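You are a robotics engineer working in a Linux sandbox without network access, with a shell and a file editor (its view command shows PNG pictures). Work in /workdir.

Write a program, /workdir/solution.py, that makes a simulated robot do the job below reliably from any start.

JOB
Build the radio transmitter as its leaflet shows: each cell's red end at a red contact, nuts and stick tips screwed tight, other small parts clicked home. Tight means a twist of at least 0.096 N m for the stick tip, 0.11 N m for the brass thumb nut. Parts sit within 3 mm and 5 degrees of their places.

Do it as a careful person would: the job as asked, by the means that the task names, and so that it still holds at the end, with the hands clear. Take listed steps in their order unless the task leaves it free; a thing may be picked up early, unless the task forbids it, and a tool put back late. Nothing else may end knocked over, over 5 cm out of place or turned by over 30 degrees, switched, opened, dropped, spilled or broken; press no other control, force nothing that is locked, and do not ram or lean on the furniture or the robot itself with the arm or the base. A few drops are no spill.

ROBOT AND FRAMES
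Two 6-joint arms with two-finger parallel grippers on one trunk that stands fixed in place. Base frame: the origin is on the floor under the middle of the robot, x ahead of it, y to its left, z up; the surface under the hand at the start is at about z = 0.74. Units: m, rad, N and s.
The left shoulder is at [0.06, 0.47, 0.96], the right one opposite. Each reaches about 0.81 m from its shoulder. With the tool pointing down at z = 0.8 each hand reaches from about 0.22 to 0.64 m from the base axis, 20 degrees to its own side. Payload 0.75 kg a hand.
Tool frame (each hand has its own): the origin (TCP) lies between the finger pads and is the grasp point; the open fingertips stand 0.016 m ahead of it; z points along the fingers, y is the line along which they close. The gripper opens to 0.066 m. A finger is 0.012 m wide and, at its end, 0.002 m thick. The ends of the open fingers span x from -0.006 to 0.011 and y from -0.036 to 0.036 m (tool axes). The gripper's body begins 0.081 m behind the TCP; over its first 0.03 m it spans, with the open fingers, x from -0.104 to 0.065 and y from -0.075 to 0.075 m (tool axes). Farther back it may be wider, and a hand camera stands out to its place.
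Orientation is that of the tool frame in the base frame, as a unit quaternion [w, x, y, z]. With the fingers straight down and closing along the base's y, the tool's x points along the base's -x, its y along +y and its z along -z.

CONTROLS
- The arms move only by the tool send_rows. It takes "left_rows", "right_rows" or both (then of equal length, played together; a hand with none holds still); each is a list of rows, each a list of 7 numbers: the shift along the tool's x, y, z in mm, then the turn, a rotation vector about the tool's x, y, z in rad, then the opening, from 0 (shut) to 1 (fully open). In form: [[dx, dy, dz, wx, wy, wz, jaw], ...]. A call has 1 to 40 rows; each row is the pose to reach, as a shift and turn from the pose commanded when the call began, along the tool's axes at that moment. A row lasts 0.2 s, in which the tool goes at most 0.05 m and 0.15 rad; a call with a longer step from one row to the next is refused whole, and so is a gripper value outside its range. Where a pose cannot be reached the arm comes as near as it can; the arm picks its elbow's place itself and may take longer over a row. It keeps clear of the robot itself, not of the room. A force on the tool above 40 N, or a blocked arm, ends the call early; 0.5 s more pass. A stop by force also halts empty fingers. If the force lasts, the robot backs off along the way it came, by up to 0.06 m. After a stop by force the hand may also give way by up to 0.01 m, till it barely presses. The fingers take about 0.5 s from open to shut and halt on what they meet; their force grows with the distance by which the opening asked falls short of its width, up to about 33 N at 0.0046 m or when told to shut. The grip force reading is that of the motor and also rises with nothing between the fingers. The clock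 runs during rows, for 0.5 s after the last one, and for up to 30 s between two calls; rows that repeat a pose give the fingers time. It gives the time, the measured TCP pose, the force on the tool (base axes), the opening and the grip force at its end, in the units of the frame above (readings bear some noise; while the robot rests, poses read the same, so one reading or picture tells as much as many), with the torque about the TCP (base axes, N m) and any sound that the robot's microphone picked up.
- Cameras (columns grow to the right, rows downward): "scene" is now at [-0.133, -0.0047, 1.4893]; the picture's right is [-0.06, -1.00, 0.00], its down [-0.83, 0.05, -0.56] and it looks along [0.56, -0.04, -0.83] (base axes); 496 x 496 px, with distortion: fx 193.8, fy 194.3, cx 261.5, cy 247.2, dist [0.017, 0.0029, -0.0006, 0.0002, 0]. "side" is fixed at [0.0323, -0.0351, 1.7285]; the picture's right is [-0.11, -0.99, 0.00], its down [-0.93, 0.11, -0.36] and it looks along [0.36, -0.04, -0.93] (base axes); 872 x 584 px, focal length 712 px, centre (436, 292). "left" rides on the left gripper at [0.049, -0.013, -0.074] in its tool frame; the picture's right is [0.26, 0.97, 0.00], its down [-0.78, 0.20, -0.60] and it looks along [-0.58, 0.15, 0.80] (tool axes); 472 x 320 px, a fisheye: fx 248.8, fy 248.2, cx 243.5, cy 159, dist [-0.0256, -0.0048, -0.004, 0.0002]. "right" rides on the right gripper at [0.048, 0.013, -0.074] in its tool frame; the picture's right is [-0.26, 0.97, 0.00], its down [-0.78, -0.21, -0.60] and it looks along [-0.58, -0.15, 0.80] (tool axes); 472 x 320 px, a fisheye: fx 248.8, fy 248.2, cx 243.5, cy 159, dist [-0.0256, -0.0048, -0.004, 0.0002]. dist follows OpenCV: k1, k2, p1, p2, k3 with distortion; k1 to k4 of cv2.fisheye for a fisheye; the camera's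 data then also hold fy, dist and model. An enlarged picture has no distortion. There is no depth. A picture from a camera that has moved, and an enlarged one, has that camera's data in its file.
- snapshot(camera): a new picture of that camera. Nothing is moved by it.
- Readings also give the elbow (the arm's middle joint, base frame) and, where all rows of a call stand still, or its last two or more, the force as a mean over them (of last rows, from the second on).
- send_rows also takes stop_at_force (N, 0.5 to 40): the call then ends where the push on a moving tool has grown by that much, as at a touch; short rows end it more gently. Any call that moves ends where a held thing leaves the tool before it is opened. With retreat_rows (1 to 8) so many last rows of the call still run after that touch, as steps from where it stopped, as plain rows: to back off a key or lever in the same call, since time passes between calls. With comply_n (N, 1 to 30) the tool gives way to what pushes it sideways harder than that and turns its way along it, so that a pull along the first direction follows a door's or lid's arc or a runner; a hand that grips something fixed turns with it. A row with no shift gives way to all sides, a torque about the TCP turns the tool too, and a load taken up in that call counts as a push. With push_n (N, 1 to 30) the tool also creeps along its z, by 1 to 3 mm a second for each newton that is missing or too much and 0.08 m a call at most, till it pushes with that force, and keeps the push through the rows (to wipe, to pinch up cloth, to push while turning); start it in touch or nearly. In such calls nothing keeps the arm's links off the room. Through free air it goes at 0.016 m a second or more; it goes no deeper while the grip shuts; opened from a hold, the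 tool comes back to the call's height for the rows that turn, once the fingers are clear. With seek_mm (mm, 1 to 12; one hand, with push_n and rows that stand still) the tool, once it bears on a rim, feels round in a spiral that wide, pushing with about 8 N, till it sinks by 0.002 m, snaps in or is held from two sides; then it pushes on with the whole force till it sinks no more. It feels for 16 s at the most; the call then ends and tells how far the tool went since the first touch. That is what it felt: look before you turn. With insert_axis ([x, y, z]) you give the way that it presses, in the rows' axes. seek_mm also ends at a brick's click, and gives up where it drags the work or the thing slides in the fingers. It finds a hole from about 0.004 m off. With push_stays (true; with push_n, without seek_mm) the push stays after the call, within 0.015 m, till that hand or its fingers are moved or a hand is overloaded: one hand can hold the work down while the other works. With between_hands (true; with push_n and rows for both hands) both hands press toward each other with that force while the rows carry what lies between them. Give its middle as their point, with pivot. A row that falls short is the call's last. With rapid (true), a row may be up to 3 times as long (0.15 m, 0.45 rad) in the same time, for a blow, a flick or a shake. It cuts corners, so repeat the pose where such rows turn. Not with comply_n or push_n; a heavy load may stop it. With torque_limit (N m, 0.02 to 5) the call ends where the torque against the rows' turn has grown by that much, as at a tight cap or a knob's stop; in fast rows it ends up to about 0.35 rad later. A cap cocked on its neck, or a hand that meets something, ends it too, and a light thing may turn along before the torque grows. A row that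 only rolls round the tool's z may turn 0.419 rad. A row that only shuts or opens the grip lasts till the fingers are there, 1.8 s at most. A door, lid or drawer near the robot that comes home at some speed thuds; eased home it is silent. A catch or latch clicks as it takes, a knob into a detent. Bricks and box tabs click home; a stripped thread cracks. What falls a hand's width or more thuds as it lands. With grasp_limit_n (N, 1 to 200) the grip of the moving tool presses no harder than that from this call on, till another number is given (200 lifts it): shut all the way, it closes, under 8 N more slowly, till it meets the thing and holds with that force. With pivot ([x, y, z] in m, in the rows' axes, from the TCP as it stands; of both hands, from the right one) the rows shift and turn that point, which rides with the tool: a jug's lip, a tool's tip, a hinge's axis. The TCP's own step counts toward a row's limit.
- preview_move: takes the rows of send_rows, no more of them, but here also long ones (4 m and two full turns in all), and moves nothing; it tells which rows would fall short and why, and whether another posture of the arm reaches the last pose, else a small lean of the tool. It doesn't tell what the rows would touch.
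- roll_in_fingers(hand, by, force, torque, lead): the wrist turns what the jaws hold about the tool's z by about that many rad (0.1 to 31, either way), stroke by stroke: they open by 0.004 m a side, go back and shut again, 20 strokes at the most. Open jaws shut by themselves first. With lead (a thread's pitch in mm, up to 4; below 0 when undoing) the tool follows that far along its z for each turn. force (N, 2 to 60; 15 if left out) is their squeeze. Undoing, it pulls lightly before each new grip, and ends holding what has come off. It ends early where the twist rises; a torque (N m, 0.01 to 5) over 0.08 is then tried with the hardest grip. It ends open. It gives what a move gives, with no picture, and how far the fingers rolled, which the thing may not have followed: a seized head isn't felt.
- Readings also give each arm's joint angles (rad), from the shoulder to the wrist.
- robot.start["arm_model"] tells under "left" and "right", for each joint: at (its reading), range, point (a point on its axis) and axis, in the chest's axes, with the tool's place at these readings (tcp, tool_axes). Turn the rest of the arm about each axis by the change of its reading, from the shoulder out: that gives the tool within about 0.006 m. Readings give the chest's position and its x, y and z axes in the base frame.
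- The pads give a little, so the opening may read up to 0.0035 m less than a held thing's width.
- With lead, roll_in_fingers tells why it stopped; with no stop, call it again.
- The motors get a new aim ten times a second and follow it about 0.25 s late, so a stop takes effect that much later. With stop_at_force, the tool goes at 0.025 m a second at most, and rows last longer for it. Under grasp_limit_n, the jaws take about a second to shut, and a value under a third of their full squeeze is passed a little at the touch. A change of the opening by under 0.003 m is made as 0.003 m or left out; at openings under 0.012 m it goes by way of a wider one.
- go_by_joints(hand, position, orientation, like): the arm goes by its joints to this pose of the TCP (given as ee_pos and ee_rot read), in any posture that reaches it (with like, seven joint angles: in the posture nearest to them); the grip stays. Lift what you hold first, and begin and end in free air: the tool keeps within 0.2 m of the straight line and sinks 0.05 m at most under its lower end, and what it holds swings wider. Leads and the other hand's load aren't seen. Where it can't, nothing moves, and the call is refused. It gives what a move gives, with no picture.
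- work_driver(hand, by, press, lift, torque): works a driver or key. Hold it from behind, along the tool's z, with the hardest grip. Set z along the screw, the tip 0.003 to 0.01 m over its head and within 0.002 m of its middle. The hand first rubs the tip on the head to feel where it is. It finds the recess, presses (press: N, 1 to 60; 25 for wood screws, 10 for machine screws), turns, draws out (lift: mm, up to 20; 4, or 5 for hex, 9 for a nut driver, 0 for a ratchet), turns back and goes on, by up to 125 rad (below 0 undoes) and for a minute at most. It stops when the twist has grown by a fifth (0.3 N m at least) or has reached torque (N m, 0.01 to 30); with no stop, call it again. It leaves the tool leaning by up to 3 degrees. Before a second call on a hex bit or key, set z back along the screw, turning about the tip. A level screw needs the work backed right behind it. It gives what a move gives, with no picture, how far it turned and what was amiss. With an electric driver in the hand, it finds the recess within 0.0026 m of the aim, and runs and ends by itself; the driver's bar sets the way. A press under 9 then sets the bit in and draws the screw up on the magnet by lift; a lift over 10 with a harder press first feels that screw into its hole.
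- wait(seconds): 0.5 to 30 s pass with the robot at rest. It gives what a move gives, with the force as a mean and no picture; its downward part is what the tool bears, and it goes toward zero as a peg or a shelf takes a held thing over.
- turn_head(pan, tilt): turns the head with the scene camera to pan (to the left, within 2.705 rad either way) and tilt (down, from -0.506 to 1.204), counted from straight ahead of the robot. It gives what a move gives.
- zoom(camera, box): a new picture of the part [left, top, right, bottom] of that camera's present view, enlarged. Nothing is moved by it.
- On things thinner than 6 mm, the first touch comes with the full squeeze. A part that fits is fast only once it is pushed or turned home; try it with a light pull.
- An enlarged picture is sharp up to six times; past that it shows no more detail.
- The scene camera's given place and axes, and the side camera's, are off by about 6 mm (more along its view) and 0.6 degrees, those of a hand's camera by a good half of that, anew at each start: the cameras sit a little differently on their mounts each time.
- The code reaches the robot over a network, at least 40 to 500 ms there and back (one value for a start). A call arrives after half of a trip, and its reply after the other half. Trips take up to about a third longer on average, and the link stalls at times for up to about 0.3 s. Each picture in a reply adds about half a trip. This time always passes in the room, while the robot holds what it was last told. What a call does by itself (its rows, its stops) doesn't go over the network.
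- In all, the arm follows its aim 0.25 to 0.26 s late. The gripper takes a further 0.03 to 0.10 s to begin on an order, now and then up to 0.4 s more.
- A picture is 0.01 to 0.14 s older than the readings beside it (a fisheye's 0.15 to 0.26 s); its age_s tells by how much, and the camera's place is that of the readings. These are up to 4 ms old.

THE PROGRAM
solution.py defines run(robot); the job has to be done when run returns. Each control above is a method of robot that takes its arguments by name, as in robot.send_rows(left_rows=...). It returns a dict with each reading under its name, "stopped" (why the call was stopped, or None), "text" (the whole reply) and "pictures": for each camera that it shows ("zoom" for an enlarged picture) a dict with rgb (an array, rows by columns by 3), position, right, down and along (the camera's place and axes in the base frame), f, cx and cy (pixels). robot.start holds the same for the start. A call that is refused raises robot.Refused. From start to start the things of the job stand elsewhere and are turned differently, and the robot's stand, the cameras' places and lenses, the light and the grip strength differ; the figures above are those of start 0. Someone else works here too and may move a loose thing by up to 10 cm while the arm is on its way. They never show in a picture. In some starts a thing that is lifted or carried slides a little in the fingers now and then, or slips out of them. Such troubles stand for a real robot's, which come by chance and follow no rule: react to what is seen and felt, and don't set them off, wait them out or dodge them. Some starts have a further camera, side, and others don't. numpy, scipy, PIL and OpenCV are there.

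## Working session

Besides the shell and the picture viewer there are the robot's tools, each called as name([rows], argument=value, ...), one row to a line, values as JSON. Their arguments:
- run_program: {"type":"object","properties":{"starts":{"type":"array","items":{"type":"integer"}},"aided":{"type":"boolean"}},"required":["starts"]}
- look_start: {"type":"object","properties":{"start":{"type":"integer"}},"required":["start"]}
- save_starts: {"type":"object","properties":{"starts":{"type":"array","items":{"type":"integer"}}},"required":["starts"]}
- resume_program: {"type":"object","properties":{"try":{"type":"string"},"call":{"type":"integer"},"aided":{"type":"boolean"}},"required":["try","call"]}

Start 0 reads:
time_s: 0.0
left_ee_pos: [0.3504, 0.0299, 0.9579]
left_ee_rot: [-0.005, 0.003, 1.0, 0.007]
left_contact_force: [0.5, 0.3, 0.0]
left_ft_torque: [0.01, 0.04, -0.02]
left_gripper_width: 0.066
left_finger_force: 0.1
left_joint angles: [0.988, 0.66, 0.0, 0.922, 0.002, 1.58, 0.981]
left_elbow: [0.1872, 0.277, 1.161]
right_ee_pos: [0.4381, -0.3022, 0.9919]
right_ee_rot: [-0.007, -0.002, 1.0, -0.003]
right_contact_force: [-0.2, -0.6, -0.3]
right_ft_torque: [0.03, 0.02, -0.03]
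right_gripper_width: 0.066
right_finger_force: 0.0
right_joint angles: [0.417, 0.211, 0.0, 1.525, 0.0, 1.421, 0.414]
right_elbow: [0.1711, -0.4211, 1.241]
chest position: [-0.0003, 0.0002, 0.96]
chest axes: [[1.0, 0.0, 0.0], [0.0, 1.0, 0.0], [0.0, 0.0, 1.0]]
head pan, tilt: [-0.063, 0.981]
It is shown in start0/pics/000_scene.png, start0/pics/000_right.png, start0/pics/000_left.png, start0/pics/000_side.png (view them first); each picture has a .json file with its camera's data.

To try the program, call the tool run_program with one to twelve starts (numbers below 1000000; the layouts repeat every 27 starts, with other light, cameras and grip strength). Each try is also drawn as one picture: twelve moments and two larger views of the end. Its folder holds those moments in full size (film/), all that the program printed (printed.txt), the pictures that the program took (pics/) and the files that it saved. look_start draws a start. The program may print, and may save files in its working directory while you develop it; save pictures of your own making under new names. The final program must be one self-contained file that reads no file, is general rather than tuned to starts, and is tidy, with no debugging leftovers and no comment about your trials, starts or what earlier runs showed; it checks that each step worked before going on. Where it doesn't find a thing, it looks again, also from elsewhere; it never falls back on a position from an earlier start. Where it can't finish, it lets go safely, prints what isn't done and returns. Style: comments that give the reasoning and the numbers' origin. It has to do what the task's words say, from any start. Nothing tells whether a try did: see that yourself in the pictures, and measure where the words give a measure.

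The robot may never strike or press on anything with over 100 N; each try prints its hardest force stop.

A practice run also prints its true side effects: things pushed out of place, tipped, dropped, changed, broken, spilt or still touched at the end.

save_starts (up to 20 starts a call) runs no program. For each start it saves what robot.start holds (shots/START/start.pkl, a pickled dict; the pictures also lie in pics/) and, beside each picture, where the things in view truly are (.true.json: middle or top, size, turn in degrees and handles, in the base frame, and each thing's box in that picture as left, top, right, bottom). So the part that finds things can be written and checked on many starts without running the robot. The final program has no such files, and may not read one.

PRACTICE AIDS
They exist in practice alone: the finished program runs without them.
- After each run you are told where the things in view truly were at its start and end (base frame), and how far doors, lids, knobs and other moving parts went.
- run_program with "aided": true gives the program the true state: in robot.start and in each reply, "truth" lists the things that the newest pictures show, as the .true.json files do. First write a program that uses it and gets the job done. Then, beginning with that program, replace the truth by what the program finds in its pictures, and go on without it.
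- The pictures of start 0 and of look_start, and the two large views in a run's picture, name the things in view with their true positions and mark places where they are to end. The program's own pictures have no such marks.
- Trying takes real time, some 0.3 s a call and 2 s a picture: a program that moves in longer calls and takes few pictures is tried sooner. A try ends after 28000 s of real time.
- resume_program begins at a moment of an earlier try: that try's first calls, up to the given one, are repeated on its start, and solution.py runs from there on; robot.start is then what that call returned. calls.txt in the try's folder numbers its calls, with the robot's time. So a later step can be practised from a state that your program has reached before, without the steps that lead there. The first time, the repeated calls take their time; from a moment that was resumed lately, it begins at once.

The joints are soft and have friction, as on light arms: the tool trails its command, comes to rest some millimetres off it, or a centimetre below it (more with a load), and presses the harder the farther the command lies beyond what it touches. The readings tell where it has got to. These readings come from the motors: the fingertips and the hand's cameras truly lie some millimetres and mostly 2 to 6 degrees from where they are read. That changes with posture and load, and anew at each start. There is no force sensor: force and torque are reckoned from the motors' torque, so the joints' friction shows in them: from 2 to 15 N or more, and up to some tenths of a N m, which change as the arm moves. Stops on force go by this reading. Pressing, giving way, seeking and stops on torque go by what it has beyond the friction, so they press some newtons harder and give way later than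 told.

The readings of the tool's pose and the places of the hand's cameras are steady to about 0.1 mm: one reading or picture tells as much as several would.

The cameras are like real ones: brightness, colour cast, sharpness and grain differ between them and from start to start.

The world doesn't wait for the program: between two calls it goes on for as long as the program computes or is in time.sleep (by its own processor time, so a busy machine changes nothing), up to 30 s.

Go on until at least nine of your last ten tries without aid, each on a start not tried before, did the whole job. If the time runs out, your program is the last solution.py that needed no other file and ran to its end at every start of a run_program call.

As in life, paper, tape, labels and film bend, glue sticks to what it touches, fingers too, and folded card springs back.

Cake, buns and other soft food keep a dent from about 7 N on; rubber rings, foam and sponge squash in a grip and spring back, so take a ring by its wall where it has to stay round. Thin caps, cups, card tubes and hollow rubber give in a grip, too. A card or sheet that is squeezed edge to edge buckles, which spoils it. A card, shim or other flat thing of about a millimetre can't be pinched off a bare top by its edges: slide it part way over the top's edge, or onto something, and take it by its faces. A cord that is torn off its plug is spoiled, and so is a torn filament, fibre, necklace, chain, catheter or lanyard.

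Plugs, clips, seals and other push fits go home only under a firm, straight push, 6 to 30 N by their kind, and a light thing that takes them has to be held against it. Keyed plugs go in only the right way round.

```bash
cd /workdir; ls -laR . | head -50; nproc; free -g; python3 -V; pip list 2>/dev/null | head -80
```

```text
.:
total 16
drwxr-xr-x  4 agent agent 4096 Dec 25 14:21 .
drwxr-xr-x 22 root  root  4096 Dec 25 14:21 ..
drwxr-xr-x  2 agent agent 4096 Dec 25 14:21 pics
drwxr-xr-x  3 agent agent 4096 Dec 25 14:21 start0

./pics:
total 8
drwxr-xr-x 2 agent agent 4096 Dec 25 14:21 .
drwxr-xr-x 4 agent agent 4096 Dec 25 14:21 ..

./start0:
total 12
drwxr-xr-x 3 agent agent 4096 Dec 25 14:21 .
drwxr-xr-x 4 agent agent 4096 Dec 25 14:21 ..
drwxr-xr-x 2 agent agent 4096 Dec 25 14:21 pics

./start0/pics:
total 1584
drwxr-xr-x 2 agent agent   4096 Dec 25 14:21 .
drwxr-xr-x 3 agent agent   4096 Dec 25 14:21 ..
-rw-r--r-- 1 agent agent    273 Jan  1  1970 000_left.json
-rw-r--r-- 1 agent agent 267624 Jan  1  1970 000_left.png
-rw-r--r-- 1 agent agent    275 Jan  1  1970 000_right.json
-rw-r--r-- 1 agent agent 216179 Jan  1  1970 000_right.png
-rw-r--r-- 1 agent agent    275 Jan  1  1970 000_scene.json
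-rw-r--r-- 1 agent agent 333766 Jan  1  1970 000_scene.png
-rw-r--r-- 1 agent agent    200 Jan  1  1970 000_side.json
-rw-r--r-- 1 agent agent 770125 Jan  1  1970 000_side.png
2
               total        used        free      shared  buff/cache   available
Mem:               3           0           3           0           0           3
Swap:              0           0           0
Python 3.13.15
```

View /workdir/start0/pics/000_scene.png

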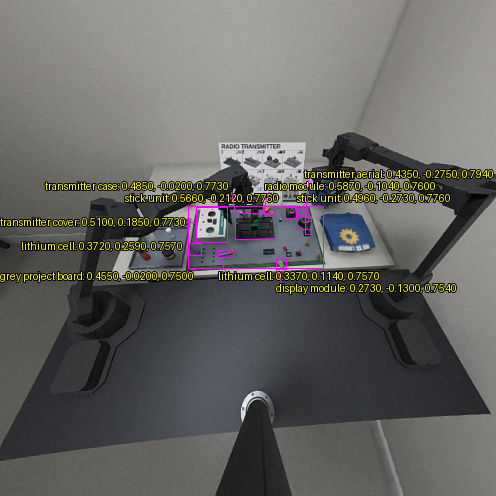

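View /workdir/start0/pics/000_side.png

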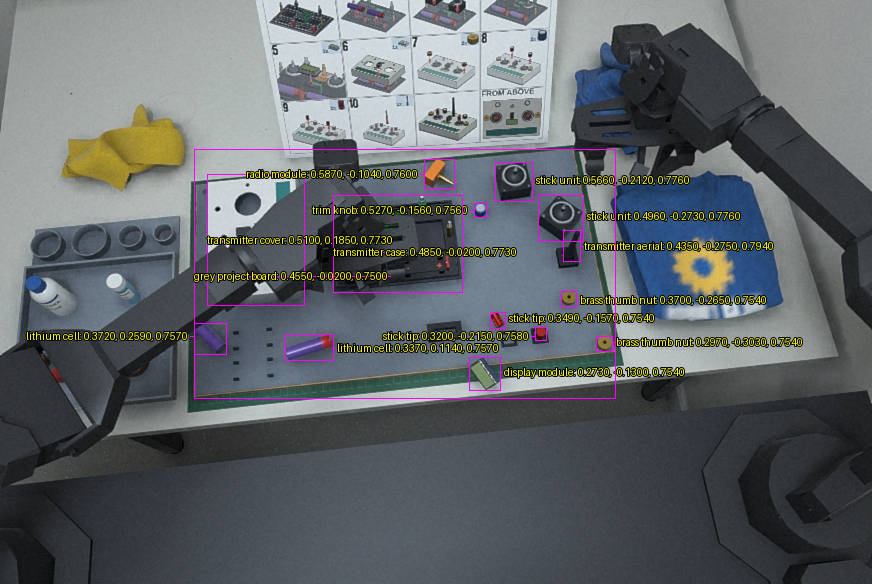

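View /workdir/start0/pics/000_left.png

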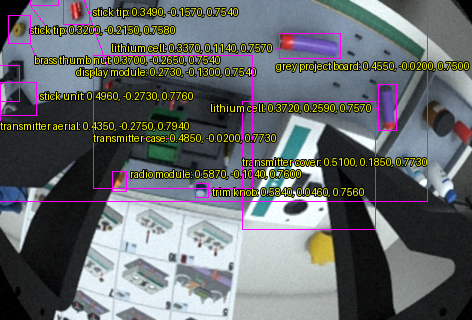

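View /workdir/start0/pics/000_right.png

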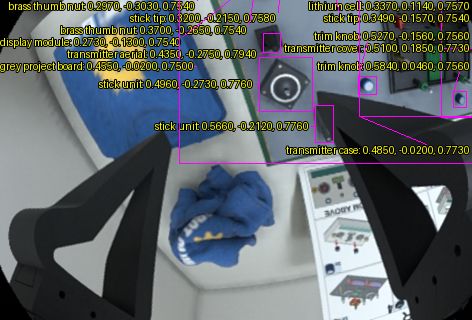

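save_starts(starts=[0,1,2,3,4,5,6,7,8,9,10,11,12,13])

```text
shots/0: start.pkl, pics/000_scene.true.json, pics/000_right.true.json, pics/000_left.true.json, pics/000_side.true.json
shots/1: start.pkl, pics/000_scene.true.json, pics/000_right.true.json, pics/000_left.true.json, pics/000_side.true.json
shots/2: start.pkl, pics/000_scene.true.json, pics/000_right.true.json, pics/000_left.true.json, pics/000_side.true.json
shots/3: start.pkl, pics/000_scene.true.json, pics/000_right.true.json, pics/000_left.true.json, pics/000_side.true.json
shots/4: start.pkl, pics/000_scene.true.json, pics/000_right.true.json, pics/000_left.true.json, pics/000_side.true.json
shots/5: start.pkl, pics/000_scene.true.json, pics/000_right.true.json, pics/000_left.true.json, pics/000_side.true.json
shots/6: start.pkl, pics/000_scene.true.json, pics/000_right.true.json, pics/000_left.true.json, pics/000_side.true.json
shots/7: start.pkl, pics/000_scene.true.json, pics/000_right.true.json, pics/000_left.true.json, pics/000_side.true.json
shots/8: start.pkl, pics/000_scene.true.json, pics/000_right.true.json, pics/000_left.true.json, pics/000_side.true.json
shots/9: start.pkl, pics/000_scene.true.json, pics/000_right.true.json, pics/000_left.true.json, pics/000_side.true.json
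shots/10: start.pkl, pics/000_scene.true.json, pics/000_right.true.json, pics/000_left.true.json, pics/000_side.true.json
shots/11: start.pkl, pics/000_scene.true.json, pics/000_right.true.json, pics/000_left.true.json, pics/000_side.true.json
shots/12: start.pkl, pics/000_scene.true.json, pics/000_right.true.json, pics/000_left.true.json, pics/000_side.true.json
shots/13: start.pkl, pics/000_scene.true.json, pics/000_right.true.json, pics/000_left.true.json, pics/000_side.true.json
```

```bash
cd /workdir; cat start0/pics/*.json; python3 -c "
import numpy, scipy, cv2, PIL
print(numpy.__version__, scipy.__version__, cv2.__version__, PIL.__version__)"; python3 -c "import matplotlib" ; python3 -c "import torch"; python3 -c "import sklearn"; python3 -c "import numba"; which gcc g++ cc; df -h /workdir
```

```text
{"position": [0.3026, 0.0164, 1.0327], "right": [-0.2501, 0.9681, 0.0171], "down": [0.7835, 0.192, 0.591], "along": [0.5688, 0.1613, -0.8065], "f": 248.8, "cx": 243.5, "cy": 159.0, "fy": 248.2, "dist": [-0.0256, -0.0048, -0.004, 0.0002], "model": "fisheye", "age_s": 0.216}{"position": [0.3903, -0.2894, 1.0665], "right": [0.2534, 0.9673, -0.009], "down": [0.7849, -0.2001, 0.5864], "along": [0.5654, -0.1556, -0.81], "f": 248.8, "cx": 243.5, "cy": 159.0, "fy": 248.2, "dist": [-0.0256, -0.0048, -0.004, 0.0002], "model": "fisheye", "age_s": 0.186}{"position": [-0.133, -0.0047, 1.4893], "right": [-0.0636, -0.998, 0.0], "down": [-0.829, 0.0528, -0.5568], "along": [0.5556, -0.0354, -0.8307], "f": 193.8, "cx": 261.5, "cy": 247.2, "fy": 194.3, "dist": [0.017, 0.0029, -0.0006, 0.0002, 0], "model": "radial", "age_s": 0.034}{"position": [0.0323, -0.0351, 1.7285], "right": [-0.1129, -0.9936, 0.0], "down": [-0.9267, 0.1053, -0.3607], "along": [0.3584, -0.0407, -0.9327], "f": 712.0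, "cx": 436.0, "cy": 292.0, "age_s": 0.039}2.3.5 1.16.1 4.12.0 12.3.0
Filesystem      Size  Used Avail Use% Mounted on
/dev/vda        252G  1.4G   80G   2% /Traceback (most recent call last):
  File "<string>", line 1, in <module>
    import matplotlib
ModuleNotFoundError: No module named 'matplotlib'
Traceback (most recent call last):
  File "<string>", line 1, in <module>
    import torch
ModuleNotFoundError: No module named 'torch'
Traceback (most recent call last):
  File "<string>", line 1, in <module>
    import sklearn
ModuleNotFoundError: No module named 'sklearn'
Traceback (most recent call last):
  File "<string>", line 1, in <module>
    import numba
ModuleNotFoundError: No module named 'numba'
which: no gcc in (/usr/local/sbin:/usr/local/bin:/usr/sbin:/usr/bin:/sbin:/bin)
which: no g++ in (/usr/local/sbin:/usr/local/bin:/usr/sbin:/usr/bin:/sbin:/bin)
which: no cc in (/usr/local/sbin:/usr/local/bin:/usr/sbin:/usr/bin:/sbin:/bin)
```

```bash
cd /workdir; ls shots/0 shots/0/pics; python3 -c "
import pickle,json
s=pickle.load(open('shots/0/start.pkl','rb'))
for k,v in s.items():
    if k=='pictures':
        for c,p in v.items(): print(c,{a:(b.shape if hasattr(b,'shape') else b) for a,b in p.items()})
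    else: print(k,repr(v)[:3000])
t=json.load(open('shots/0/pics/000_side.true.json'))
print(type(t))
for x in (t if isinstance(t,list) else t.items()): print(x)
"
```

```text
shots/0:
pics
start.pkl

shots/0/pics:
000_left.json
000_left.png
000_left.true.json
000_right.json
000_right.png
000_right.true.json
000_scene.json
000_scene.png
000_scene.true.json
000_side.json
000_side.png
000_side.true.json
stopped None
text 'time_s: 0.0\nleft_ee_pos: [0.3504, 0.0299, 0.9579]\nleft_ee_rot: [-0.005, 0.003, 1.0, 0.007]\nleft_contact_force: [0.5, 0.3, 0.0]\nleft_ft_torque: [0.01, 0.04, -0.02]\nleft_gripper_width: 0.066\nleft_finger_force: 0.1\nleft_joint angles: [0.988, 0.66, 0.0, 0.922, 0.002, 1.58, 0.981]\nleft_elbow: [0.1872, 0.277, 1.161]\nright_ee_pos: [0.4381, -0.3022, 0.9919]\nright_ee_rot: [-0.007, -0.002, 1.0, -0.003]\nright_contact_force: [-0.2, -0.6, -0.3]\nright_ft_torque: [0.03, 0.02, -0.03]\nright_gripper_width: 0.066\nright_finger_force: 0.0\nright_joint angles: [0.417, 0.211, 0.0, 1.525, 0.0, 1.421, 0.414]\nright_elbow: [0.1711, -0.4211, 1.241]\nchest position: [-0.0003, 0.0002, 0.96]\nchest axes: [[1.0, 0.0, 0.0], [0.0, 1.0, 0.0], [0.0, 0.0, 1.0]]\nhead pan, tilt: [-0.063, 0.981]'
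time_s 0.0
left_ee_pos [0.3504, 0.0299, 0.9579]
left_ee_rot [-0.005, 0.003, 1.0, 0.007]
left_contact_force [0.5, 0.3, 0.0]
left_ft_torque [0.01, 0.04, -0.02]
left_gripper_width 0.066
left_finger_force 0.1
left_joint angles [0.988, 0.66, 0.0, 0.922, 0.002, 1.58, 0.981]
left_elbow [0.1872, 0.277, 1.161]
right_ee_pos [0.4381, -0.3022, 0.9919]
right_ee_rot [-0.007, -0.002, 1.0, -0.003]
right_contact_force [-0.2, -0.6, -0.3]
right_ft_torque [0.03, 0.02, -0.03]
right_gripper_width 0.066
right_finger_force 0.0
right_joint angles [0.417, 0.211, 0.0, 1.525, 0.0, 1.421, 0.414]
right_elbow [0.1711, -0.4211, 1.241]
chest position [-0.0003, 0.0002, 0.96]
chest axes [[1.0, 0.0, 0.0], [0.0, 1.0, 0.0], [0.0, 0.0, 1.0]]
head pan, tilt [-0.063, 0.981]
scene {'position': (3,), 'right': (3,), 'down': (3,), 'along': (3,), 'f': 193.8, 'cx': 261.5, 'cy': 247.2, 'fy': 194.3, 'dist': (5,), 'model': 'radial', 'age_s': 0.034, 'rgb': (496, 496, 3)}
right {'position': (3,), 'right': (3,), 'down': (3,), 'along': (3,), 'f': 248.8, 'cx': 243.5, 'cy': 159.0, 'fy': 248.2, 'dist': (4,), 'model': 'fisheye', 'age_s': 0.186, 'rgb': (320, 472, 3)}
left {'position': (3,), 'right': (3,), 'down': (3,), 'along': (3,), 'f': 248.8, 'cx': 243.5, 'cy': 159.0, 'fy': 248.2, 'dist': (4,), 'model': 'fisheye', 'age_s': 0.216, 'rgb': (320, 472, 3)}
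side {'position': (3,), 'right': (3,), 'down': (3,), 'along': (3,), 'f': 712.0, 'cx': 436.0, 'cy': 292.0, 'age_s': 0.039, 'rgb': (584, 872, 3)}
arm_model {'left': {'at': [0.98716, 0.65939, 0.0, 0.92084, 0.00157, 1.58005, 0.98088], 'range': [[-3.05433, 3.05433], [-1.81514, 1.22173], [0.0, 0.0], [0.03491, 3.10669], [-3.05433, 3.05433], [-1.8326, 2.19911], [-3.05433, 3.05433]], 'point': [[0.06, 0.47, -0.048], [0.06, 0.47, 0.0], [0.06, 0.47, 0.0], [0.1872, 0.2774, 0.2006], [0.2974, 0.1105, 0.1988], [0.3525, 0.027, 0.1978], [0.3513, 0.0286, 0.0931]], 'axis': [[0.0, 0.0, -1.0], [0.8345, 0.551, 0.0], [0.0, 0.0, 0.0], [0.8345, 0.551, 0.0], [-0.551, 0.8345, 0.0093], [0.8345, 0.551, -0.0015], [0.0115, -0.0147, 0.9998]], 'slides': [False, False, False, False, False, False, False], 'tcp': [0.3503, 0.03, -0.0019], 'tool_axes': [[-0.9999, 0.0055, 0.0108], [0.0056, 0.9999, 0.0147], [-0.0107, 0.0147, -0.9998]]}, 'right': {'at': [0.41748, 0.21066, 0.0, 1.52559, 0.0007, 1.42157, 0.41347], 'range': [[-3.05433, 3.05433], [-1.81514, 1.22173], [0.0, 0.0], [0.03491, 3.10669], [-3.05433, 3.05433], [-1.8326, 2.19911], [-3.05433, 3.05433]], 'point': [[0.06, -0.47, -0.0481], [0.06, -0.47, 0.0], [0.06, -0.47, 0.0], [0.1706, -0.421, 0.2809], [0.3509, -0.341, 0.248], [0.4411, -0.301, 0.2315], [0.4395, -0.3016, 0.1268]], 'axis': [[0.0, 0.0, 1.0], [-0.4054, 0.9141, 0.0], [0.0, 0.0, 0.0], [-0.4054, 0.9141, 0.0], [0.9016, 0.3999, -0.1648], [-0.4053, 0.9142, 0.0008], [-0.0151, -0.0059, -0.9999]], 'slides': [False, False, False, False, False, False, False], 'tcp': [0.4381, -0.3022, 0.0318], 'tool_axes': [[-0.9999, -0.003, 0.0143], [-0.0031, 1.0, -0.0058], [-0.0143, -0.0059, -0.9999]]}}
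<class 'dict'>
('time_s', 0.0)
('things', [{'name': 'stick unit', 'centre': [0.496, -0.273, 0.776], 'size': [0.046, 0.046, 0.057], 'yaw': -136.0, 'tilt': 0, 'foot_top_z': [0.748, 0.805], 'box': [538, 195, 583, 241]}, {'name': 'stick unit', 'centre': [0.566, -0.212, 0.776], 'size': [0.046, 0.046, 0.057], 'yaw': -177.0, 'tilt': 0, 'foot_top_z': [0.748, 0.805], 'box': [495, 162, 532, 201]}, {'name': 'transmitter cover', 'centre': [0.51, 0.185, 0.773], 'size': [0.19, 0.132, 0.05], 'yaw': 0.0, 'tilt': 0, 'foot_top_z': [0.748, 0.798], 'box': [207, 174, 304, 305]}, {'name': 'lithium cell', 'centre': [0.337, 0.114, 0.757], 'size': [0.065, 0.018, 0.018], 'yaw': -77.0, 'tilt': 0, 'foot_top_z': [0.748, 0.766], 'box': [285, 334, 333, 360]}, {'name': 'stick tip', 'centre': [0.349, -0.157, 0.754], 'size': [0.013, 0.013, 0.02], 'yaw': 111.0, 'tilt': 90, 'foot_top_z': [0.746, 0.762], 'box': [490, 312, 505, 328]}, {'name': 'trim knob', 'centre': [0.584, 0.046, 0.756], 'size': [0.018, 0.018, 0.015], 'yaw': 93.0, 'tilt': 0, 'foot_top_z': [0.748, 0.763]}, {'name': 'brass thumb nut', 'centre': [0.297, -0.303, 0.754], 'size': [0.02, 0.02, 0.013], 'yaw': -154.0, 'tilt': 0, 'foot_top_z': [0.748, 0.761], 'box': [596, 336, 612, 351]}, {'name': 'lithium cell', 'centre': [0.372, 0.259, 0.757], 'size': [0.065, 0.018, 0.018], 'yaw': 41.0, 'tilt': 0, 'foot_top_z': [0.748, 0.766], 'box': [194, 323, 226, 354]}, {'name': 'stick tip', 'centre': [0.32, -0.215, 0.758], 'size': [0.013, 0.013, 0.02], 'yaw': -90.0, 'tilt': 0, 'foot_top_z': [0.748, 0.768], 'box': [535, 327, 546, 340]}, {'name': 'trim knob', 'centre': [0.527, -0.156, 0.756], 'size': [0.018, 0.018, 0.015], 'yaw': -172.0, 'tilt': 0, 'foot_top_z': [0.748, 0.763], 'box': [474, 203, 486, 217]}, {'name': 'brass thumb nut', 'centre': [0.37, -0.265, 0.754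], 'size': [0.02, 0.02, 0.013], 'yaw': -90.0, 'tilt': 0, 'foot_top_z': [0.748, 0.761], 'box': [561, 291, 576, 306]}, {'name': 'display module', 'centre': [0.273, -0.13, 0.754], 'size': [0.042, 0.024, 0.019], 'yaw': 31.0, 'tilt': 48, 'foot_top_z': [0.735, 0.773], 'box': [469, 357, 500, 390]}, {'name': 'radio module', 'centre': [0.587, -0.104, 0.76], 'size': [0.036, 0.024, 0.043], 'yaw': -40.0, 'tilt': 90, 'foot_top_z': [0.748, 0.772], 'box': [424, 159, 454, 188]}, {'name': 'transmitter aerial', 'centre': [0.435, -0.275, 0.794], 'size': [0.013, 0.013, 0.092], 'yaw': -90.0, 'tilt': 0, 'foot_top_z': [0.748, 0.84], 'box': [563, 230, 580, 261]}, {'name': 'grey project board', 'centre': [0.455, -0.02, 0.75], 'size': [0.6, 0.34, 0.02], 'yaw': -90.0, 'tilt': 0, 'foot_top_z': [0.74, 0.76], 'box': [194, 149, 615, 398]}, {'name': 'transmitter case', 'centre': [0.485, -0.02, 0.773], 'size': [0.19, 0.132, 0.051], 'yaw': -90.0, 'tilt': 0, 'foot_top_z': [0.748, 0.799], 'box': [333, 195, 462, 292]}])
```

save_starts(starts=[14,15,16,17,18,19,20,21,22,23,24,25,26])

```text
shots/14: start.pkl, pics/000_scene.true.json, pics/000_right.true.json, pics/000_left.true.json, pics/000_side.true.json
shots/15: start.pkl, pics/000_scene.true.json, pics/000_right.true.json, pics/000_left.true.json, pics/000_side.true.json
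shots/16: start.pkl, pics/000_scene.true.json, pics/000_right.true.json, pics/000_left.true.json, pics/000_side.true.json
shots/17: start.pkl, pics/000_scene.true.json, pics/000_right.true.json, pics/000_left.true.json, pics/000_side.true.json
shots/18: start.pkl, pics/000_scene.true.json, pics/000_right.true.json, pics/000_left.true.json, pics/000_side.true.json
shots/19: start.pkl, pics/000_scene.true.json, pics/000_right.true.json, pics/000_left.true.json, pics/000_side.true.json
shots/20: start.pkl, pics/000_scene.true.json, pics/000_right.true.json, pics/000_left.true.json, pics/000_side.true.json
shots/21: start.pkl, pics/000_scene.true.json, pics/000_right.true.json, pics/000_left.true.json, pics/000_side.true.json
shots/22: start.pkl, pics/000_scene.true.json, pics/000_right.true.json, pics/000_left.true.json, pics/000_side.true.json
shots/23: start.pkl, pics/000_scene.true.json, pics/000_right.true.json, pics/000_left.true.json, pics/000_side.true.json
shots/24: start.pkl, pics/000_scene.true.json, pics/000_right.true.json, pics/000_left.true.json, pics/000_side.true.json
shots/25: start.pkl, pics/000_scene.true.json, pics/000_right.true.json, pics/000_left.true.json, pics/000_side.true.json
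shots/26: start.pkl, pics/000_scene.true.json, pics/000_right.true.json, pics/000_left.true.json, pics/000_side.true.json
```

```bash
cd /workdir; cat > show_truth.py <<'E'
import json,sys,glob,pickle,numpy as np
def things(s):
    out=[]
    for f in glob.glob(f'shots/{s}/pics/*.true.json'):
        for t in json.load(open(f))['things']:
            if not any(o['name']==t['name'] and o['centre']==t['centre'] for o in out): out.append(t)
    return sorted(out,key=lambda t:t['name'])
if __name__=='__main__':
  for s in sys.argv[1:]:
    st=pickle.load(open(f'shots/{s}/start.pkl','rb'))
    print('START',s,list(st['pictures']),st['left_ee_pos'],st['right_ee_pos'],st['chest position'], st['head pan, tilt'])
    for t in things(s): print('  ',t['name'],t['centre'],t['size'],t['yaw'],t['tilt'],t['foot_top_z'],{k:v for k,v in t.items() if k not in('name','centre','size','yaw','tilt','foot_top_z','box')} or '')
E
python3 show_truth.py 1 2 3
```

```text
START 1 ['scene', 'right', 'left', 'side'] [0.283, 0.0564, 1.0598] [0.4089, -0.2704, 1.0014] [-0.0, 0.0002, 0.96] [0.089, 0.922]
   brass thumb nut [0.34, -0.299, 0.754] [0.02, 0.02, 0.013] -76.0 0 [0.748, 0.761] 
   brass thumb nut [0.475, -0.287, 0.754] [0.02, 0.02, 0.013] -162.0 0 [0.748, 0.761] 
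   display module [0.357, -0.219, 0.757] [0.042, 0.024, 0.019] 34.0 0 [0.748, 0.767] 
   folded club t-shirt [0.43, -0.468, 0.771] [0.215, 0.244, 0.021] -89.0 0 [0.761, 0.781] 
   folded club t-shirt [0.438, -0.463, 0.75] [0.215, 0.244, 0.021] -91.0 0 [0.738, 0.762] 
   lithium cell [0.286, 0.205, 0.757] [0.065, 0.018, 0.018] 4.0 0 [0.748, 0.766] 
   lithium cell [0.331, 0.087, 0.757] [0.065, 0.018, 0.018] -3.0 0 [0.748, 0.766] 
   radio module [0.513, -0.147, 0.76] [0.036, 0.024, 0.043] 124.0 90 [0.748, 0.772] 
   stick tip [0.32, -0.17, 0.758] [0.013, 0.013, 0.02] -90.0 0 [0.748, 0.768] 
   stick tip [0.431, -0.189, 0.755] [0.013, 0.013, 0.02] 29.0 90 [0.748, 0.761] 
   stick unit [0.595, -0.07, 0.776] [0.046, 0.046, 0.057] -98.0 0 [0.748, 0.805] 
   stick unit [0.592, -0.288, 0.776] [0.046, 0.046, 0.057] -64.0 0 [0.748, 0.805] 
   transmitter aerial [0.435, -0.275, 0.794] [0.013, 0.013, 0.092] -90.0 0 [0.748, 0.84] 
   transmitter cover [0.51, 0.185, 0.773] [0.19, 0.132, 0.05] 0.0 0 [0.748, 0.798] 
   trim knob [0.594, -0.137, 0.756] [0.018, 0.018, 0.015] -74.0 0 [0.748, 0.763] 
   trim knob [0.571, -0.22, 0.756] [0.018, 0.018, 0.015] -157.0 0 [0.748, 0.763] 
START 2 ['scene', 'right', 'left', 'side'] [0.3421, 0.0832, 1.0145] [0.454, -0.3506, 1.0205] [0.0002, -0.0, 0.9599] [0.042, 0.826]
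   brass thumb nut [0.276, -0.233, 0.748] [0.02, 0.02, 0.013] 134.0 20 [0.737, 0.759] 
   brass thumb nut [0.385, -0.274, 0.754] [0.02, 0.02, 0.013] 8.0 0 [0.748, 0.761] 
   display module [0.275, -0.09, 0.749] [0.042, 0.024, 0.019] 72.0 0 [0.74, 0.759] 
   folded club t-shirt [0.43, -0.468, 0.771] [0.215, 0.244, 0.021] -89.0 0 [0.761, 0.781] 
   folded club t-shirt [0.438, -0.463, 0.75] [0.215, 0.244, 0.021] -91.0 0 [0.738, 0.762] 
   lithium cell [0.307, 0.139, 0.757] [0.065, 0.018, 0.018] -27.0 0 [0.748, 0.766] 
   lithium cell [0.393, 0.249, 0.757] [0.065, 0.018, 0.018] 117.0 133 [0.744, 0.77] 
   radio module [0.523, -0.181, 0.76] [0.036, 0.024, 0.043] -85.0 90 [0.748, 0.772] 
   stick tip [0.322, -0.14, 0.754] [0.013, 0.013, 0.02] 161.0 90 [0.746, 0.762] 
   stick tip [0.32, -0.215, 0.758] [0.013, 0.013, 0.02] -90.0 0 [0.748, 0.768] 
   stick unit [0.489, -0.251, 0.776] [0.046, 0.046, 0.057] -31.0 0 [0.748, 0.805] 
   stick unit [0.636, -0.289, 0.774] [0.046, 0.046, 0.057] 9.0 17 [0.74, 0.809] 
   transmitter aerial [0.435, -0.275, 0.794] [0.013, 0.013, 0.092] -90.0 0 [0.748, 0.84] 
   transmitter cover [0.51, 0.185, 0.773] [0.19, 0.132, 0.05] 0.0 0 [0.748, 0.798] 
   trim knob [0.36, -0.231, 0.756] [0.018, 0.018, 0.015] 113.0 0 [0.748, 0.763] 
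   trim knob [0.363, 0.11, 0.756] [0.018, 0.018, 0.015] -80.0 0 [0.748, 0.763] 
START 3 ['scene', 'right', 'left', 'side'] [0.3504, 0.034, 0.9946] [0.3257, -0.309, 1.0145] [-0.0001, 0.0, 0.9599] [0.079, 0.925]
   brass thumb nut [0.433, -0.293, 0.754] [0.02, 0.02, 0.013] -91.0 0 [0.748, 0.761] 
   brass thumb nut [0.48, -0.304, 0.754] [0.02, 0.02, 0.013] 93.0 0 [0.748, 0.761] 
   display module [0.463, 0.124, 0.757] [0.042, 0.024, 0.019] -112.0 0 [0.748, 0.767] 
   grey project board [0.555, -0.02, 0.75] [0.6, 0.34, 0.02] -90.0 0 [0.74, 0.76] 
   lithium cell [0.412, 0.129, 0.757] [0.065, 0.018, 0.018] 81.0 0 [0.748, 0.766] 
   lithium cell [0.428, 0.254, 0.757] [0.065, 0.018, 0.018] 124.0 0 [0.748, 0.766] 
   radio module [0.543, -0.342, 0.761] [0.036, 0.024, 0.043] 175.0 0 [0.74, 0.783] 
   stick tip [0.398, -0.124, 0.755] [0.013, 0.013, 0.02] -110.0 90 [0.748, 0.761] 
   stick tip [0.452, -0.195, 0.755] [0.013, 0.013, 0.02] 155.0 90 [0.748, 0.761] 
   stick unit [0.68, -0.185, 0.776] [0.046, 0.046, 0.057] -85.0 0 [0.748, 0.805] 
   stick unit [0.68, -0.267, 0.776] [0.046, 0.046, 0.057] -94.0 0 [0.748, 0.805] 
   transmitter aerial [0.535, -0.275, 0.794] [0.013, 0.013, 0.092] -90.0 0 [0.748, 0.84] 
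   transmitter case [0.585, -0.02, 0.773] [0.19, 0.132, 0.051] -90.0 0 [0.748, 0.799] 
   transmitter cover [0.61, 0.185, 0.773] [0.19, 0.132, 0.05] 0.0 0 [0.748, 0.798] 
   trim knob [0.399, -0.174, 0.756] [0.018, 0.018, 0.015] -180.0 0 [0.748, 0.763] 
   trim knob [0.631, -0.247, 0.756] [0.018, 0.018, 0.015] -15.0 0 [0.748, 0.763] 
```

```bash
cd /workdir; cat > summ.py <<'E'
from show_truth import *
import collections
for s in range(27):
    st=pickle.load(open(f'shots/{s}/start.pkl','rb'))
    T=things(s)
    def f(n): 
        return ' '.join('(%d,%d,%d|%d,%d)'%(*[round(c*1000) for c in t['centre']],t['yaw'],t['tilt']) for t in T if t['name']==n)
    print(s,'side' in st['pictures'],'board',f('grey project board'),'case',f('transmitter case'),'cover',f('transmitter cover'),'aer',f('transmitter aerial'))
for n in ['lithium cell','stick unit','radio module','display module','brass thumb nut','trim knob','stick tip']:
    print(n)
    for s in range(27):
        T=things(s)
        a=[t for t in T if t['name']=='transmitter aerial']
        o=np.array(a[0]['centre'])-[0.435,-0.275,0.794] if a else np.zeros(3)
        print(s,' '.join('(%d,%d,%d|%d,%d)'%(*[round(c*1000) for c in np.array(t['centre'])-o],t['yaw'],t['tilt']) for t in T if t['name']==n),end='; ')
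    print()
print(collections.Counter(t['name'] for s in range(27) for t in things(s)))
E
python3 summ.py
```

```text
0 True board (455,-20,750|-90,0) case (485,-20,773|-90,0) cover (510,185,773|0,0) aer (435,-275,794|-90,0)
1 True board  case  cover (510,185,773|0,0) aer (435,-275,794|-90,0)
2 True board  case  cover (510,185,773|0,0) aer (435,-275,794|-90,0)
3 True board (555,-20,750|-90,0) case (585,-20,773|-90,0) cover (610,185,773|0,0) aer (535,-275,794|-90,0)
4 True board (455,-20,750|-90,0) case (485,-20,773|-90,0) cover (479,205,773|1,0) aer (435,-275,794|-90,0)
5 True board (455,-20,750|-90,0) case (485,-20,773|-90,0) cover (510,185,773|0,0) aer (435,-275,794|-90,0)
6 True board (455,-20,750|-90,0) case (485,-20,773|-90,0) cover (523,187,773|173,0) aer (435,-275,794|-90,0)
7 True board  case  cover (510,185,773|0,0) aer (435,-275,794|-90,0)
8 True board (455,-20,750|-90,0) case  cover (510,185,773|0,0) aer (435,-275,794|-90,0)
9 True board  case  cover (510,185,773|0,0) aer (435,-275,794|-90,0)
10 True board (455,-20,750|-90,0) case (485,-20,773|-90,0) cover (510,185,773|0,0) aer (435,-275,794|-90,0)
11 True board (455,-20,750|-90,0) case (485,-20,773|-90,0) cover (500,167,773|180,0) aer (435,-275,794|-90,0)
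12 True board  case  cover (510,185,773|0,0) aer (435,-275,794|-90,0)
13 True board (455,-20,750|-90,0) case (485,-20,773|-90,0) cover (510,185,773|0,0) aer (435,-275,794|-90,0)
14 True board  case  cover (510,185,773|0,0) aer (435,-275,794|-90,0)
15 True board (455,-20,750|-90,0) case (485,-20,773|-90,0) cover (510,185,773|0,0) aer (435,-275,794|-90,0)
16 True board (455,-20,750|-90,0) case (485,-20,773|-90,0) cover (510,185,773|0,0) aer (435,-275,794|-90,0)
17 True board (455,-20,750|-90,0) case (485,-20,773|-90,0) cover (510,185,773|0,0) aer (435,-275,794|-90,0)
18 True board (455,-20,750|-90,0) case (485,-20,773|-90,0) cover (510,185,773|0,0) aer (435,-275,794|-90,0)
19 True board (455,-20,750|-90,0) case (485,-20,773|-90,0) cover (510,185,773|0,0) aer (435,-275,794|-90,0)
20 True board (455,-20,750|-90,0) case (485,-20,773|-90,0) cover (510,185,773|0,0) aer (435,-275,794|-90,0)
21 True board (505,-70,750|-90,0) case (535,-70,773|-90,0) cover (560,135,773|0,0) aer (485,-325,794|-90,0)
22 True board  case  cover (510,185,773|0,0) aer (435,-275,794|-90,0)
23 True board (455,-20,750|-90,0) case (485,-20,773|-90,0) cover (510,185,773|0,0) aer (435,-275,794|-90,0)
24 True board (505,-70,750|-90,0) case (535,-70,773|-90,0) cover (560,135,773|0,0) aer (485,-325,794|-90,0)
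25 True board  case  cover (472,181,773|4,0) aer (435,-275,794|-90,0)
26 True board (455,-70,750|-90,0) case (485,-70,773|-90,0) cover (498,136,773|89,0) aer (435,-325,794|-90,0)
lithium cell
0 (337,114,757|-77,0) (372,259,757|41,0); 1 (286,205,757|4,0) (331,87,757|-3,0); 2 (307,139,757|-27,0) (393,249,757|117,133); 3 (312,129,757|81,0) (328,254,757|124,0); 4 (340,97,757|-36,0) (360,195,757|90,0); 5 (322,115,757|-3,0) (360,195,757|90,0); 6 (286,154,757|-22,0) (336,45,757|73,0); 7 (306,119,757|-107,0) (337,204,757|-1,0); 8 (316,219,757|96,22) (365,104,757|-145,0); 9 (291,205,757|-16,0) (381,138,757|88,0); 10 (319,61,757|-102,0) (374,125,757|107,0); 11 (283,183,757|3,15) (349,263,757|-140,0); 12 (287,139,757|126,0) (360,195,757|90,0); 13 (315,195,757|-90,0) (346,117,757|-88,0); 14 (315,195,757|-90,0) (369,252,757|-31,0); 15 (287,137,757|-130,0) (360,195,757|90,0); 16 (330,268,757|170,0) (362,120,757|60,0); 17 (266,282,749|28,158) (347,138,757|-5,0); 18 (293,242,757|-21,0) (345,124,757|154,0); 19 (315,195,757|-90,0) (360,195,757|90,0); 20 (315,195,757|-90,0) (341,107,757|93,0); 21 (281,150,756|-179,14) (342,112,757|178,0); 22 (319,262,757|49,0) (356,131,757|8,0); 23 (290,153,757|111,0) (368,116,757|-26,0); 24 (288,157,757|92,0) (343,122,757|-23,0); 25 (315,195,757|-90,0) (332,70,757|-159,0); 26 (296,70,757|-88,0) (360,195,757|90,0); 
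stick unit
0 (496,-273,776|-136,0) (566,-212,776|-177,0); 1 (595,-70,776|-98,0) (592,-288,776|-64,0); 2 (489,-251,776|-31,0) (636,-289,774|9,17); 3 (580,-185,776|-85,0) (580,-267,776|-94,0); 4 (592,-149,776|18,0) (580,-267,776|-94,0); 5 (367,-138,776|-87,0) (593,-294,776|115,0); 6 (595,-107,776|72,0) (593,-184,776|-71,0); 7 (446,-166,776|-11,0) (588,-276,776|-91,0); 8 (596,-115,776|168,0) (607,-294,776|-76,0); 9 (496,-277,776|-132,0) (617,-283,776|-28,0); 10 (589,-277,776|54,0) (480,-180,776|82,0); 11 (546,-171,776|146,0) (614,-275,776|-90,0); 12 (409,-164,776|-80,0) (515,-278,776|-81,0); 13 (556,-162,776|-93,0) (467,-217,776|-24,0); 14 (596,-89,776|-86,0) (580,-267,776|-94,0); 15 (598,-129,776|-91,0) (580,-267,776|-94,0); 16 (594,-152,776|-118,0) (551,-259,776|-103,0); 17 (551,-201,776|123,0) (595,-109,776|-70,0); 18 (397,-173,776|-88,0) (508,-277,776|66,0); 19 (580,-185,776|-85,0) (433,-188,776|-52,0); 20 (457,-177,776|-160,0) (640,-274,773|91,15); 21 (518,-221,776|116,0) (621,-278,776|-69,0); 22 (580,-185,776|-85,0) (574,-286,776|134,0); 23 (541,-163,776|107,0) (534,-291,776|25,0); 24 (558,-156,776|98,0) (620,-290,776|46,0); 25 (544,-155,776|178,0) (601,-249,776|174,0); 26 (506,-208,776|81,0) (636,-295,775|-73,15); 
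radio module
0 (587,-104,760|-40,90); 1 (513,-147,760|124,90); 2 (523,-181,760|-85,90); 3 (443,-342,761|175,0); 4 (587,26,760|-72,90); 5 (534,-201,760|-3,90); 6 (278,-108,758|2,89); 7 (437,-234,760|35,90); 8 (500,-273,760|111,90); 9 (476,-158,760|90,90); 10 (280,-89,760|-108,90); 11 (323,-254,760|-166,90); 12 (318,-9,760|-1,90); 13 (278,-160,759|131,79); 14 (572,-166,760|33,90); 15 (509,-228,760|31,90); 16 (347,-299,760|-169,90); 17 (367,-154,760|-169,90); 18 (328,-133,760|-51,90); 19 (264,-152,755|-152,97); 20 (527,-166,760|129,90); 21 (582,-48,760|85,90); 22 (507,-210,760|97,90); 23 (480,-154,760|71,90); 24 (340,30,760|144,90); 25 (599,-65,760|161,90); 26 (483,-275,760|-31,90); 
display module
0 (273,-130,754|31,48); 1 (357,-219,757|34,0); 2 (275,-90,749|72,0); 3 (363,124,757|-112,0); 4 (516,-227,757|53,0); 5 (293,-39,757|89,0); 6 (540,-306,757|-151,0); 7 (582,-9,757|91,0); 8 (437,-183,757|-160,0); 9 (378,-213,757|85,0); 10 (403,-183,757|-137,0); 11 (394,-189,757|-124,0); 12 (600,75,757|25,0); 13 (592,10,757|155,0); 14 (328,103,757|-105,0); 15 (287,17,757|18,0); 16 (587,-22,757|-14,0); 17 (507,-296,757|-43,0); 18 (489,-142,757|173,0); 19 (289,97,757|137,0); 20 (286,-106,757|-120,0); 21 (313,-49,757|75,0); 22 (334,30,757|-149,0); 23 (421,-214,757|45,0); 24 (403,-216,757|175,0); 25 (339,-268,757|151,0); 26 (311,-152,757|9,0); 
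brass thumb nut
0 (297,-303,754|-154,0) (370,-265,754|-90,0); 1 (340,-299,754|-76,0) (475,-287,754|-162,0); 2 (276,-233,748|134,20) (385,-274,754|8,0); 3 (333,-293,754|-91,0) (380,-304,754|93,0); 4 (311,-288,754|-160,0) (481,-286,754|-169,0); 5 (308,-270,754|20,0) (473,-247,754|21,0); 6 (391,-305,754|-30,0) (481,-241,754|-108,0); 7 (300,-287,754|56,0) (442,-311,754|112,0); 8 (396,-295,754|-127,0) (442,-236,754|27,0); 9 (292,-258,754|-46,0) (358,-298,754|0,0); 10 (334,-306,754|54,0) (370,-265,754|-90,0); 11 (355,-300,754|107,0) (370,-265,754|-90,0); 12 (288,-252,754|56,0) (351,-302,754|-145,0); 13 (290,-310,754|151,0) (405,-220,754|112,0); 14 (276,-254,748|168,22) (361,-306,754|-98,0); 15 (401,-300,754|118,0) (420,-243,754|-166,0); 16 (276,-301,748|153,22) (431,-213,754|145,0); 17 (294,-301,754|-141,0) (396,-281,754|59,0); 18 (291,-316,754|92,0) (402,-251,754|81,0); 19 (314,-301,754|21,0) (373,-296,754|133,0); 20 (365,-282,754|115,0) (470,-258,754|-108,0); 21 (258,-249,746|-134,180) (403,-237,754|47,0); 22 (299,-307,754|-34,0) (348,-297,754|-114,0); 23 (320,-265,754|-90,0) (364,-312,754|-96,0); 24 (310,-249,754|-54,0) (383,-298,754|-133,0); 25 (272,-249,750|89,90) (390,-270,754|141,0); 26 (294,-245,754|8,0) (403,-272,754|-114,0); 
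trim knob
0 (584,46,756|93,0) (527,-156,756|-172,0); 1 (594,-137,756|-74,0) (571,-220,756|-157,0); 2 (360,-231,756|113,0) (363,110,756|-80,0); 3 (299,-174,756|-180,0) (531,-247,756|-15,0); 4 (425,-143,756|23,0) (263,-140,749|-90,90); 5 (310,69,756|84,0) (310,-141,756|174,0); 6 (288,40,756|56,0) (595,-272,756|-178,0); 7 (265,-71,748|-90,90) (510,-234,756|22,0); 8 (548,-269,756|-33,0) (329,21,756|121,0); 9 (312,25,756|-9,0) (603,-170,756|102,0); 10 (291,-35,756|4,0) (514,-304,756|157,0); 11 (296,-7,756|147,0) (325,-134,756|-163,0); 12 (302,80,756|-10,0) (521,-220,756|93,0); 13 (310,84,756|-26,0) (506,-158,756|-177,0); 14 (336,-135,756|53,0) (267,41,748|94,90); 15 (287,-95,756|-133,0) (598,-181,756|122,0); 16 (365,-199,756|-178,0) (468,-263,756|128,0); 17 (320,36,756|-158,0) (476,-167,756|86,0); 18 (587,-45,756|81,0) (303,-20,756|-77,0); 19 (596,47,756|96,0) (499,-288,756|96,0); 20 (316,-255,756|-9,0) (275,-15,751|-137,31); 21 (471,-297,756|-43,0) (275,-162,748|41,0); 22 (382,-222,756|-30,0) (472,-282,756|-87,0); 23 (276,-28,748|-85,0) (292,-62,756|78,0); 24 (470,-308,756|105,0) (503,-235,756|24,0); 25 (287,131,756|13,0) (498,-282,756|133,0); 26 (302,-97,756|-102,0) (266,-50,748|91,90); 
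stick tip
0 (349,-157,754|111,90) (320,-215,758|-90,0); 1 (320,-170,758|-90,0) (431,-189,755|29,90); 2 (322,-140,754|161,90) (320,-215,758|-90,0); 3 (298,-124,755|-110,90) (352,-195,755|155,90); 4 (294,-181,755|35,90) (362,-247,755|149,90); 5 (421,-141,755|28,90) (288,-205,755|-176,90); 6 (368,-130,755|-32,90) (385,-185,755|100,90); 7 (295,-156,755|62,90) (300,-232,755|126,90); 8 (308,-135,755|114,90) (365,-184,755|-138,90); 9 (318,-148,755|-81,90) (320,-215,758|-90,0); 10 (340,-181,755|52,90) (320,-215,758|-90,0); 11 (292,-140,754|-18,90) (320,-215,758|-90,0); 12 (275,-86,750|157,66) (320,-215,758|-90,0); 13 (275,-112,746|160,90) (340,-151,754|101,90); 14 (302,-88,755|-27,90) (320,-215,758|-90,0); 15 (368,-170,755|114,90) (287,-195,755|-98,90); 16 (295,-111,755|-138,90) (298,-142,755|-22,90); 17 (293,-106,754|122,90) (326,-243,754|47,90); 18 (320,-170,758|-90,0) (296,-208,755|-57,90); 19 (337,-124,755|137,90) (293,-202,755|-14,90); 20 (335,-189,755|81,90) (264,-260,746|40,90); 21 (298,-110,755|-64,90) (320,-215,758|-90,0); 22 (313,-133,755|-51,90) (320,-215,758|-90,0); 23 (320,-170,758|-90,0) (294,-194,754|117,90); 24 (326,-142,755|85,90) (320,-215,758|-90,0); 25 (276,-175,746|-176,90) (320,-215,758|-90,0); 26 (278,-190,751|154,57) (320,-215,758|-90,0); 
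Counter({'brass thumb nut': 54, 'lithium cell': 54, 'stick tip': 54, 'stick unit': 54, 'trim knob': 54, 'display module': 27, 'radio module': 27, 'transmitter aerial': 27, 'transmitter cover': 27, 'grey project board': 19, 'transmitter case': 18, 'folded club t-shirt': 17})
```

```bash
cd /workdir; cat > solution.py <<'E'
import numpy as np, os, time, sys
from scipy.spatial.transform import Rotation as Rot
from PIL import Image
def q2R(q): return Rot.from_quat([q[1],q[2],q[3],q[0]]).as_matrix()
def R2q(R):
    q=Rot.from_matrix(R).as_quat(); return [float(q[3]),float(q[0]),float(q[1]),float(q[2])]
DOWN=np.diag([-1.,1,-1])
def run(robot):
    print(os.getcwd(), os.listdir('.'), sys.version, os.cpu_count())
    print([a for a in dir(robot) if not a.startswith('_')])
    r=robot.go_by_joints(hand='left',position=[0.35,0.40,1.0],orientation=R2q(DOWN)); print(r['text']); print(list(r['pictures']))
    r=robot.go_by_joints(hand='right',position=[0.35,-0.45,1.0],orientation=R2q(DOWN)); print(r['text'])
    r=robot.snapshot(camera='side'); print(r['text'])
    for box in ([260,0,410,160],[410,0,560,160],[320,185,470,300],[195,165,320,310],[420,150,620,290],[420,280,620,400],[190,310,340,400]):
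        r=robot.zoom(camera='side',box=box); p=r['pictures']['zoom']; print(r['text'],p['rgb'].shape,p['f'],p['cx'],p['cy'])
    r=robot.zoom(camera='scene',box=[210,135,315,215]);p=r['pictures']['zoom']; print(r['text'],p['rgb'].shape,p['f'],p['cx'],p['cy'])
    r=robot.send_rows(left_rows=[[0,0,0,0,0,0,1]]); print(r['text']); print(list(r['pictures']))
E
```

```text
(no output)
```

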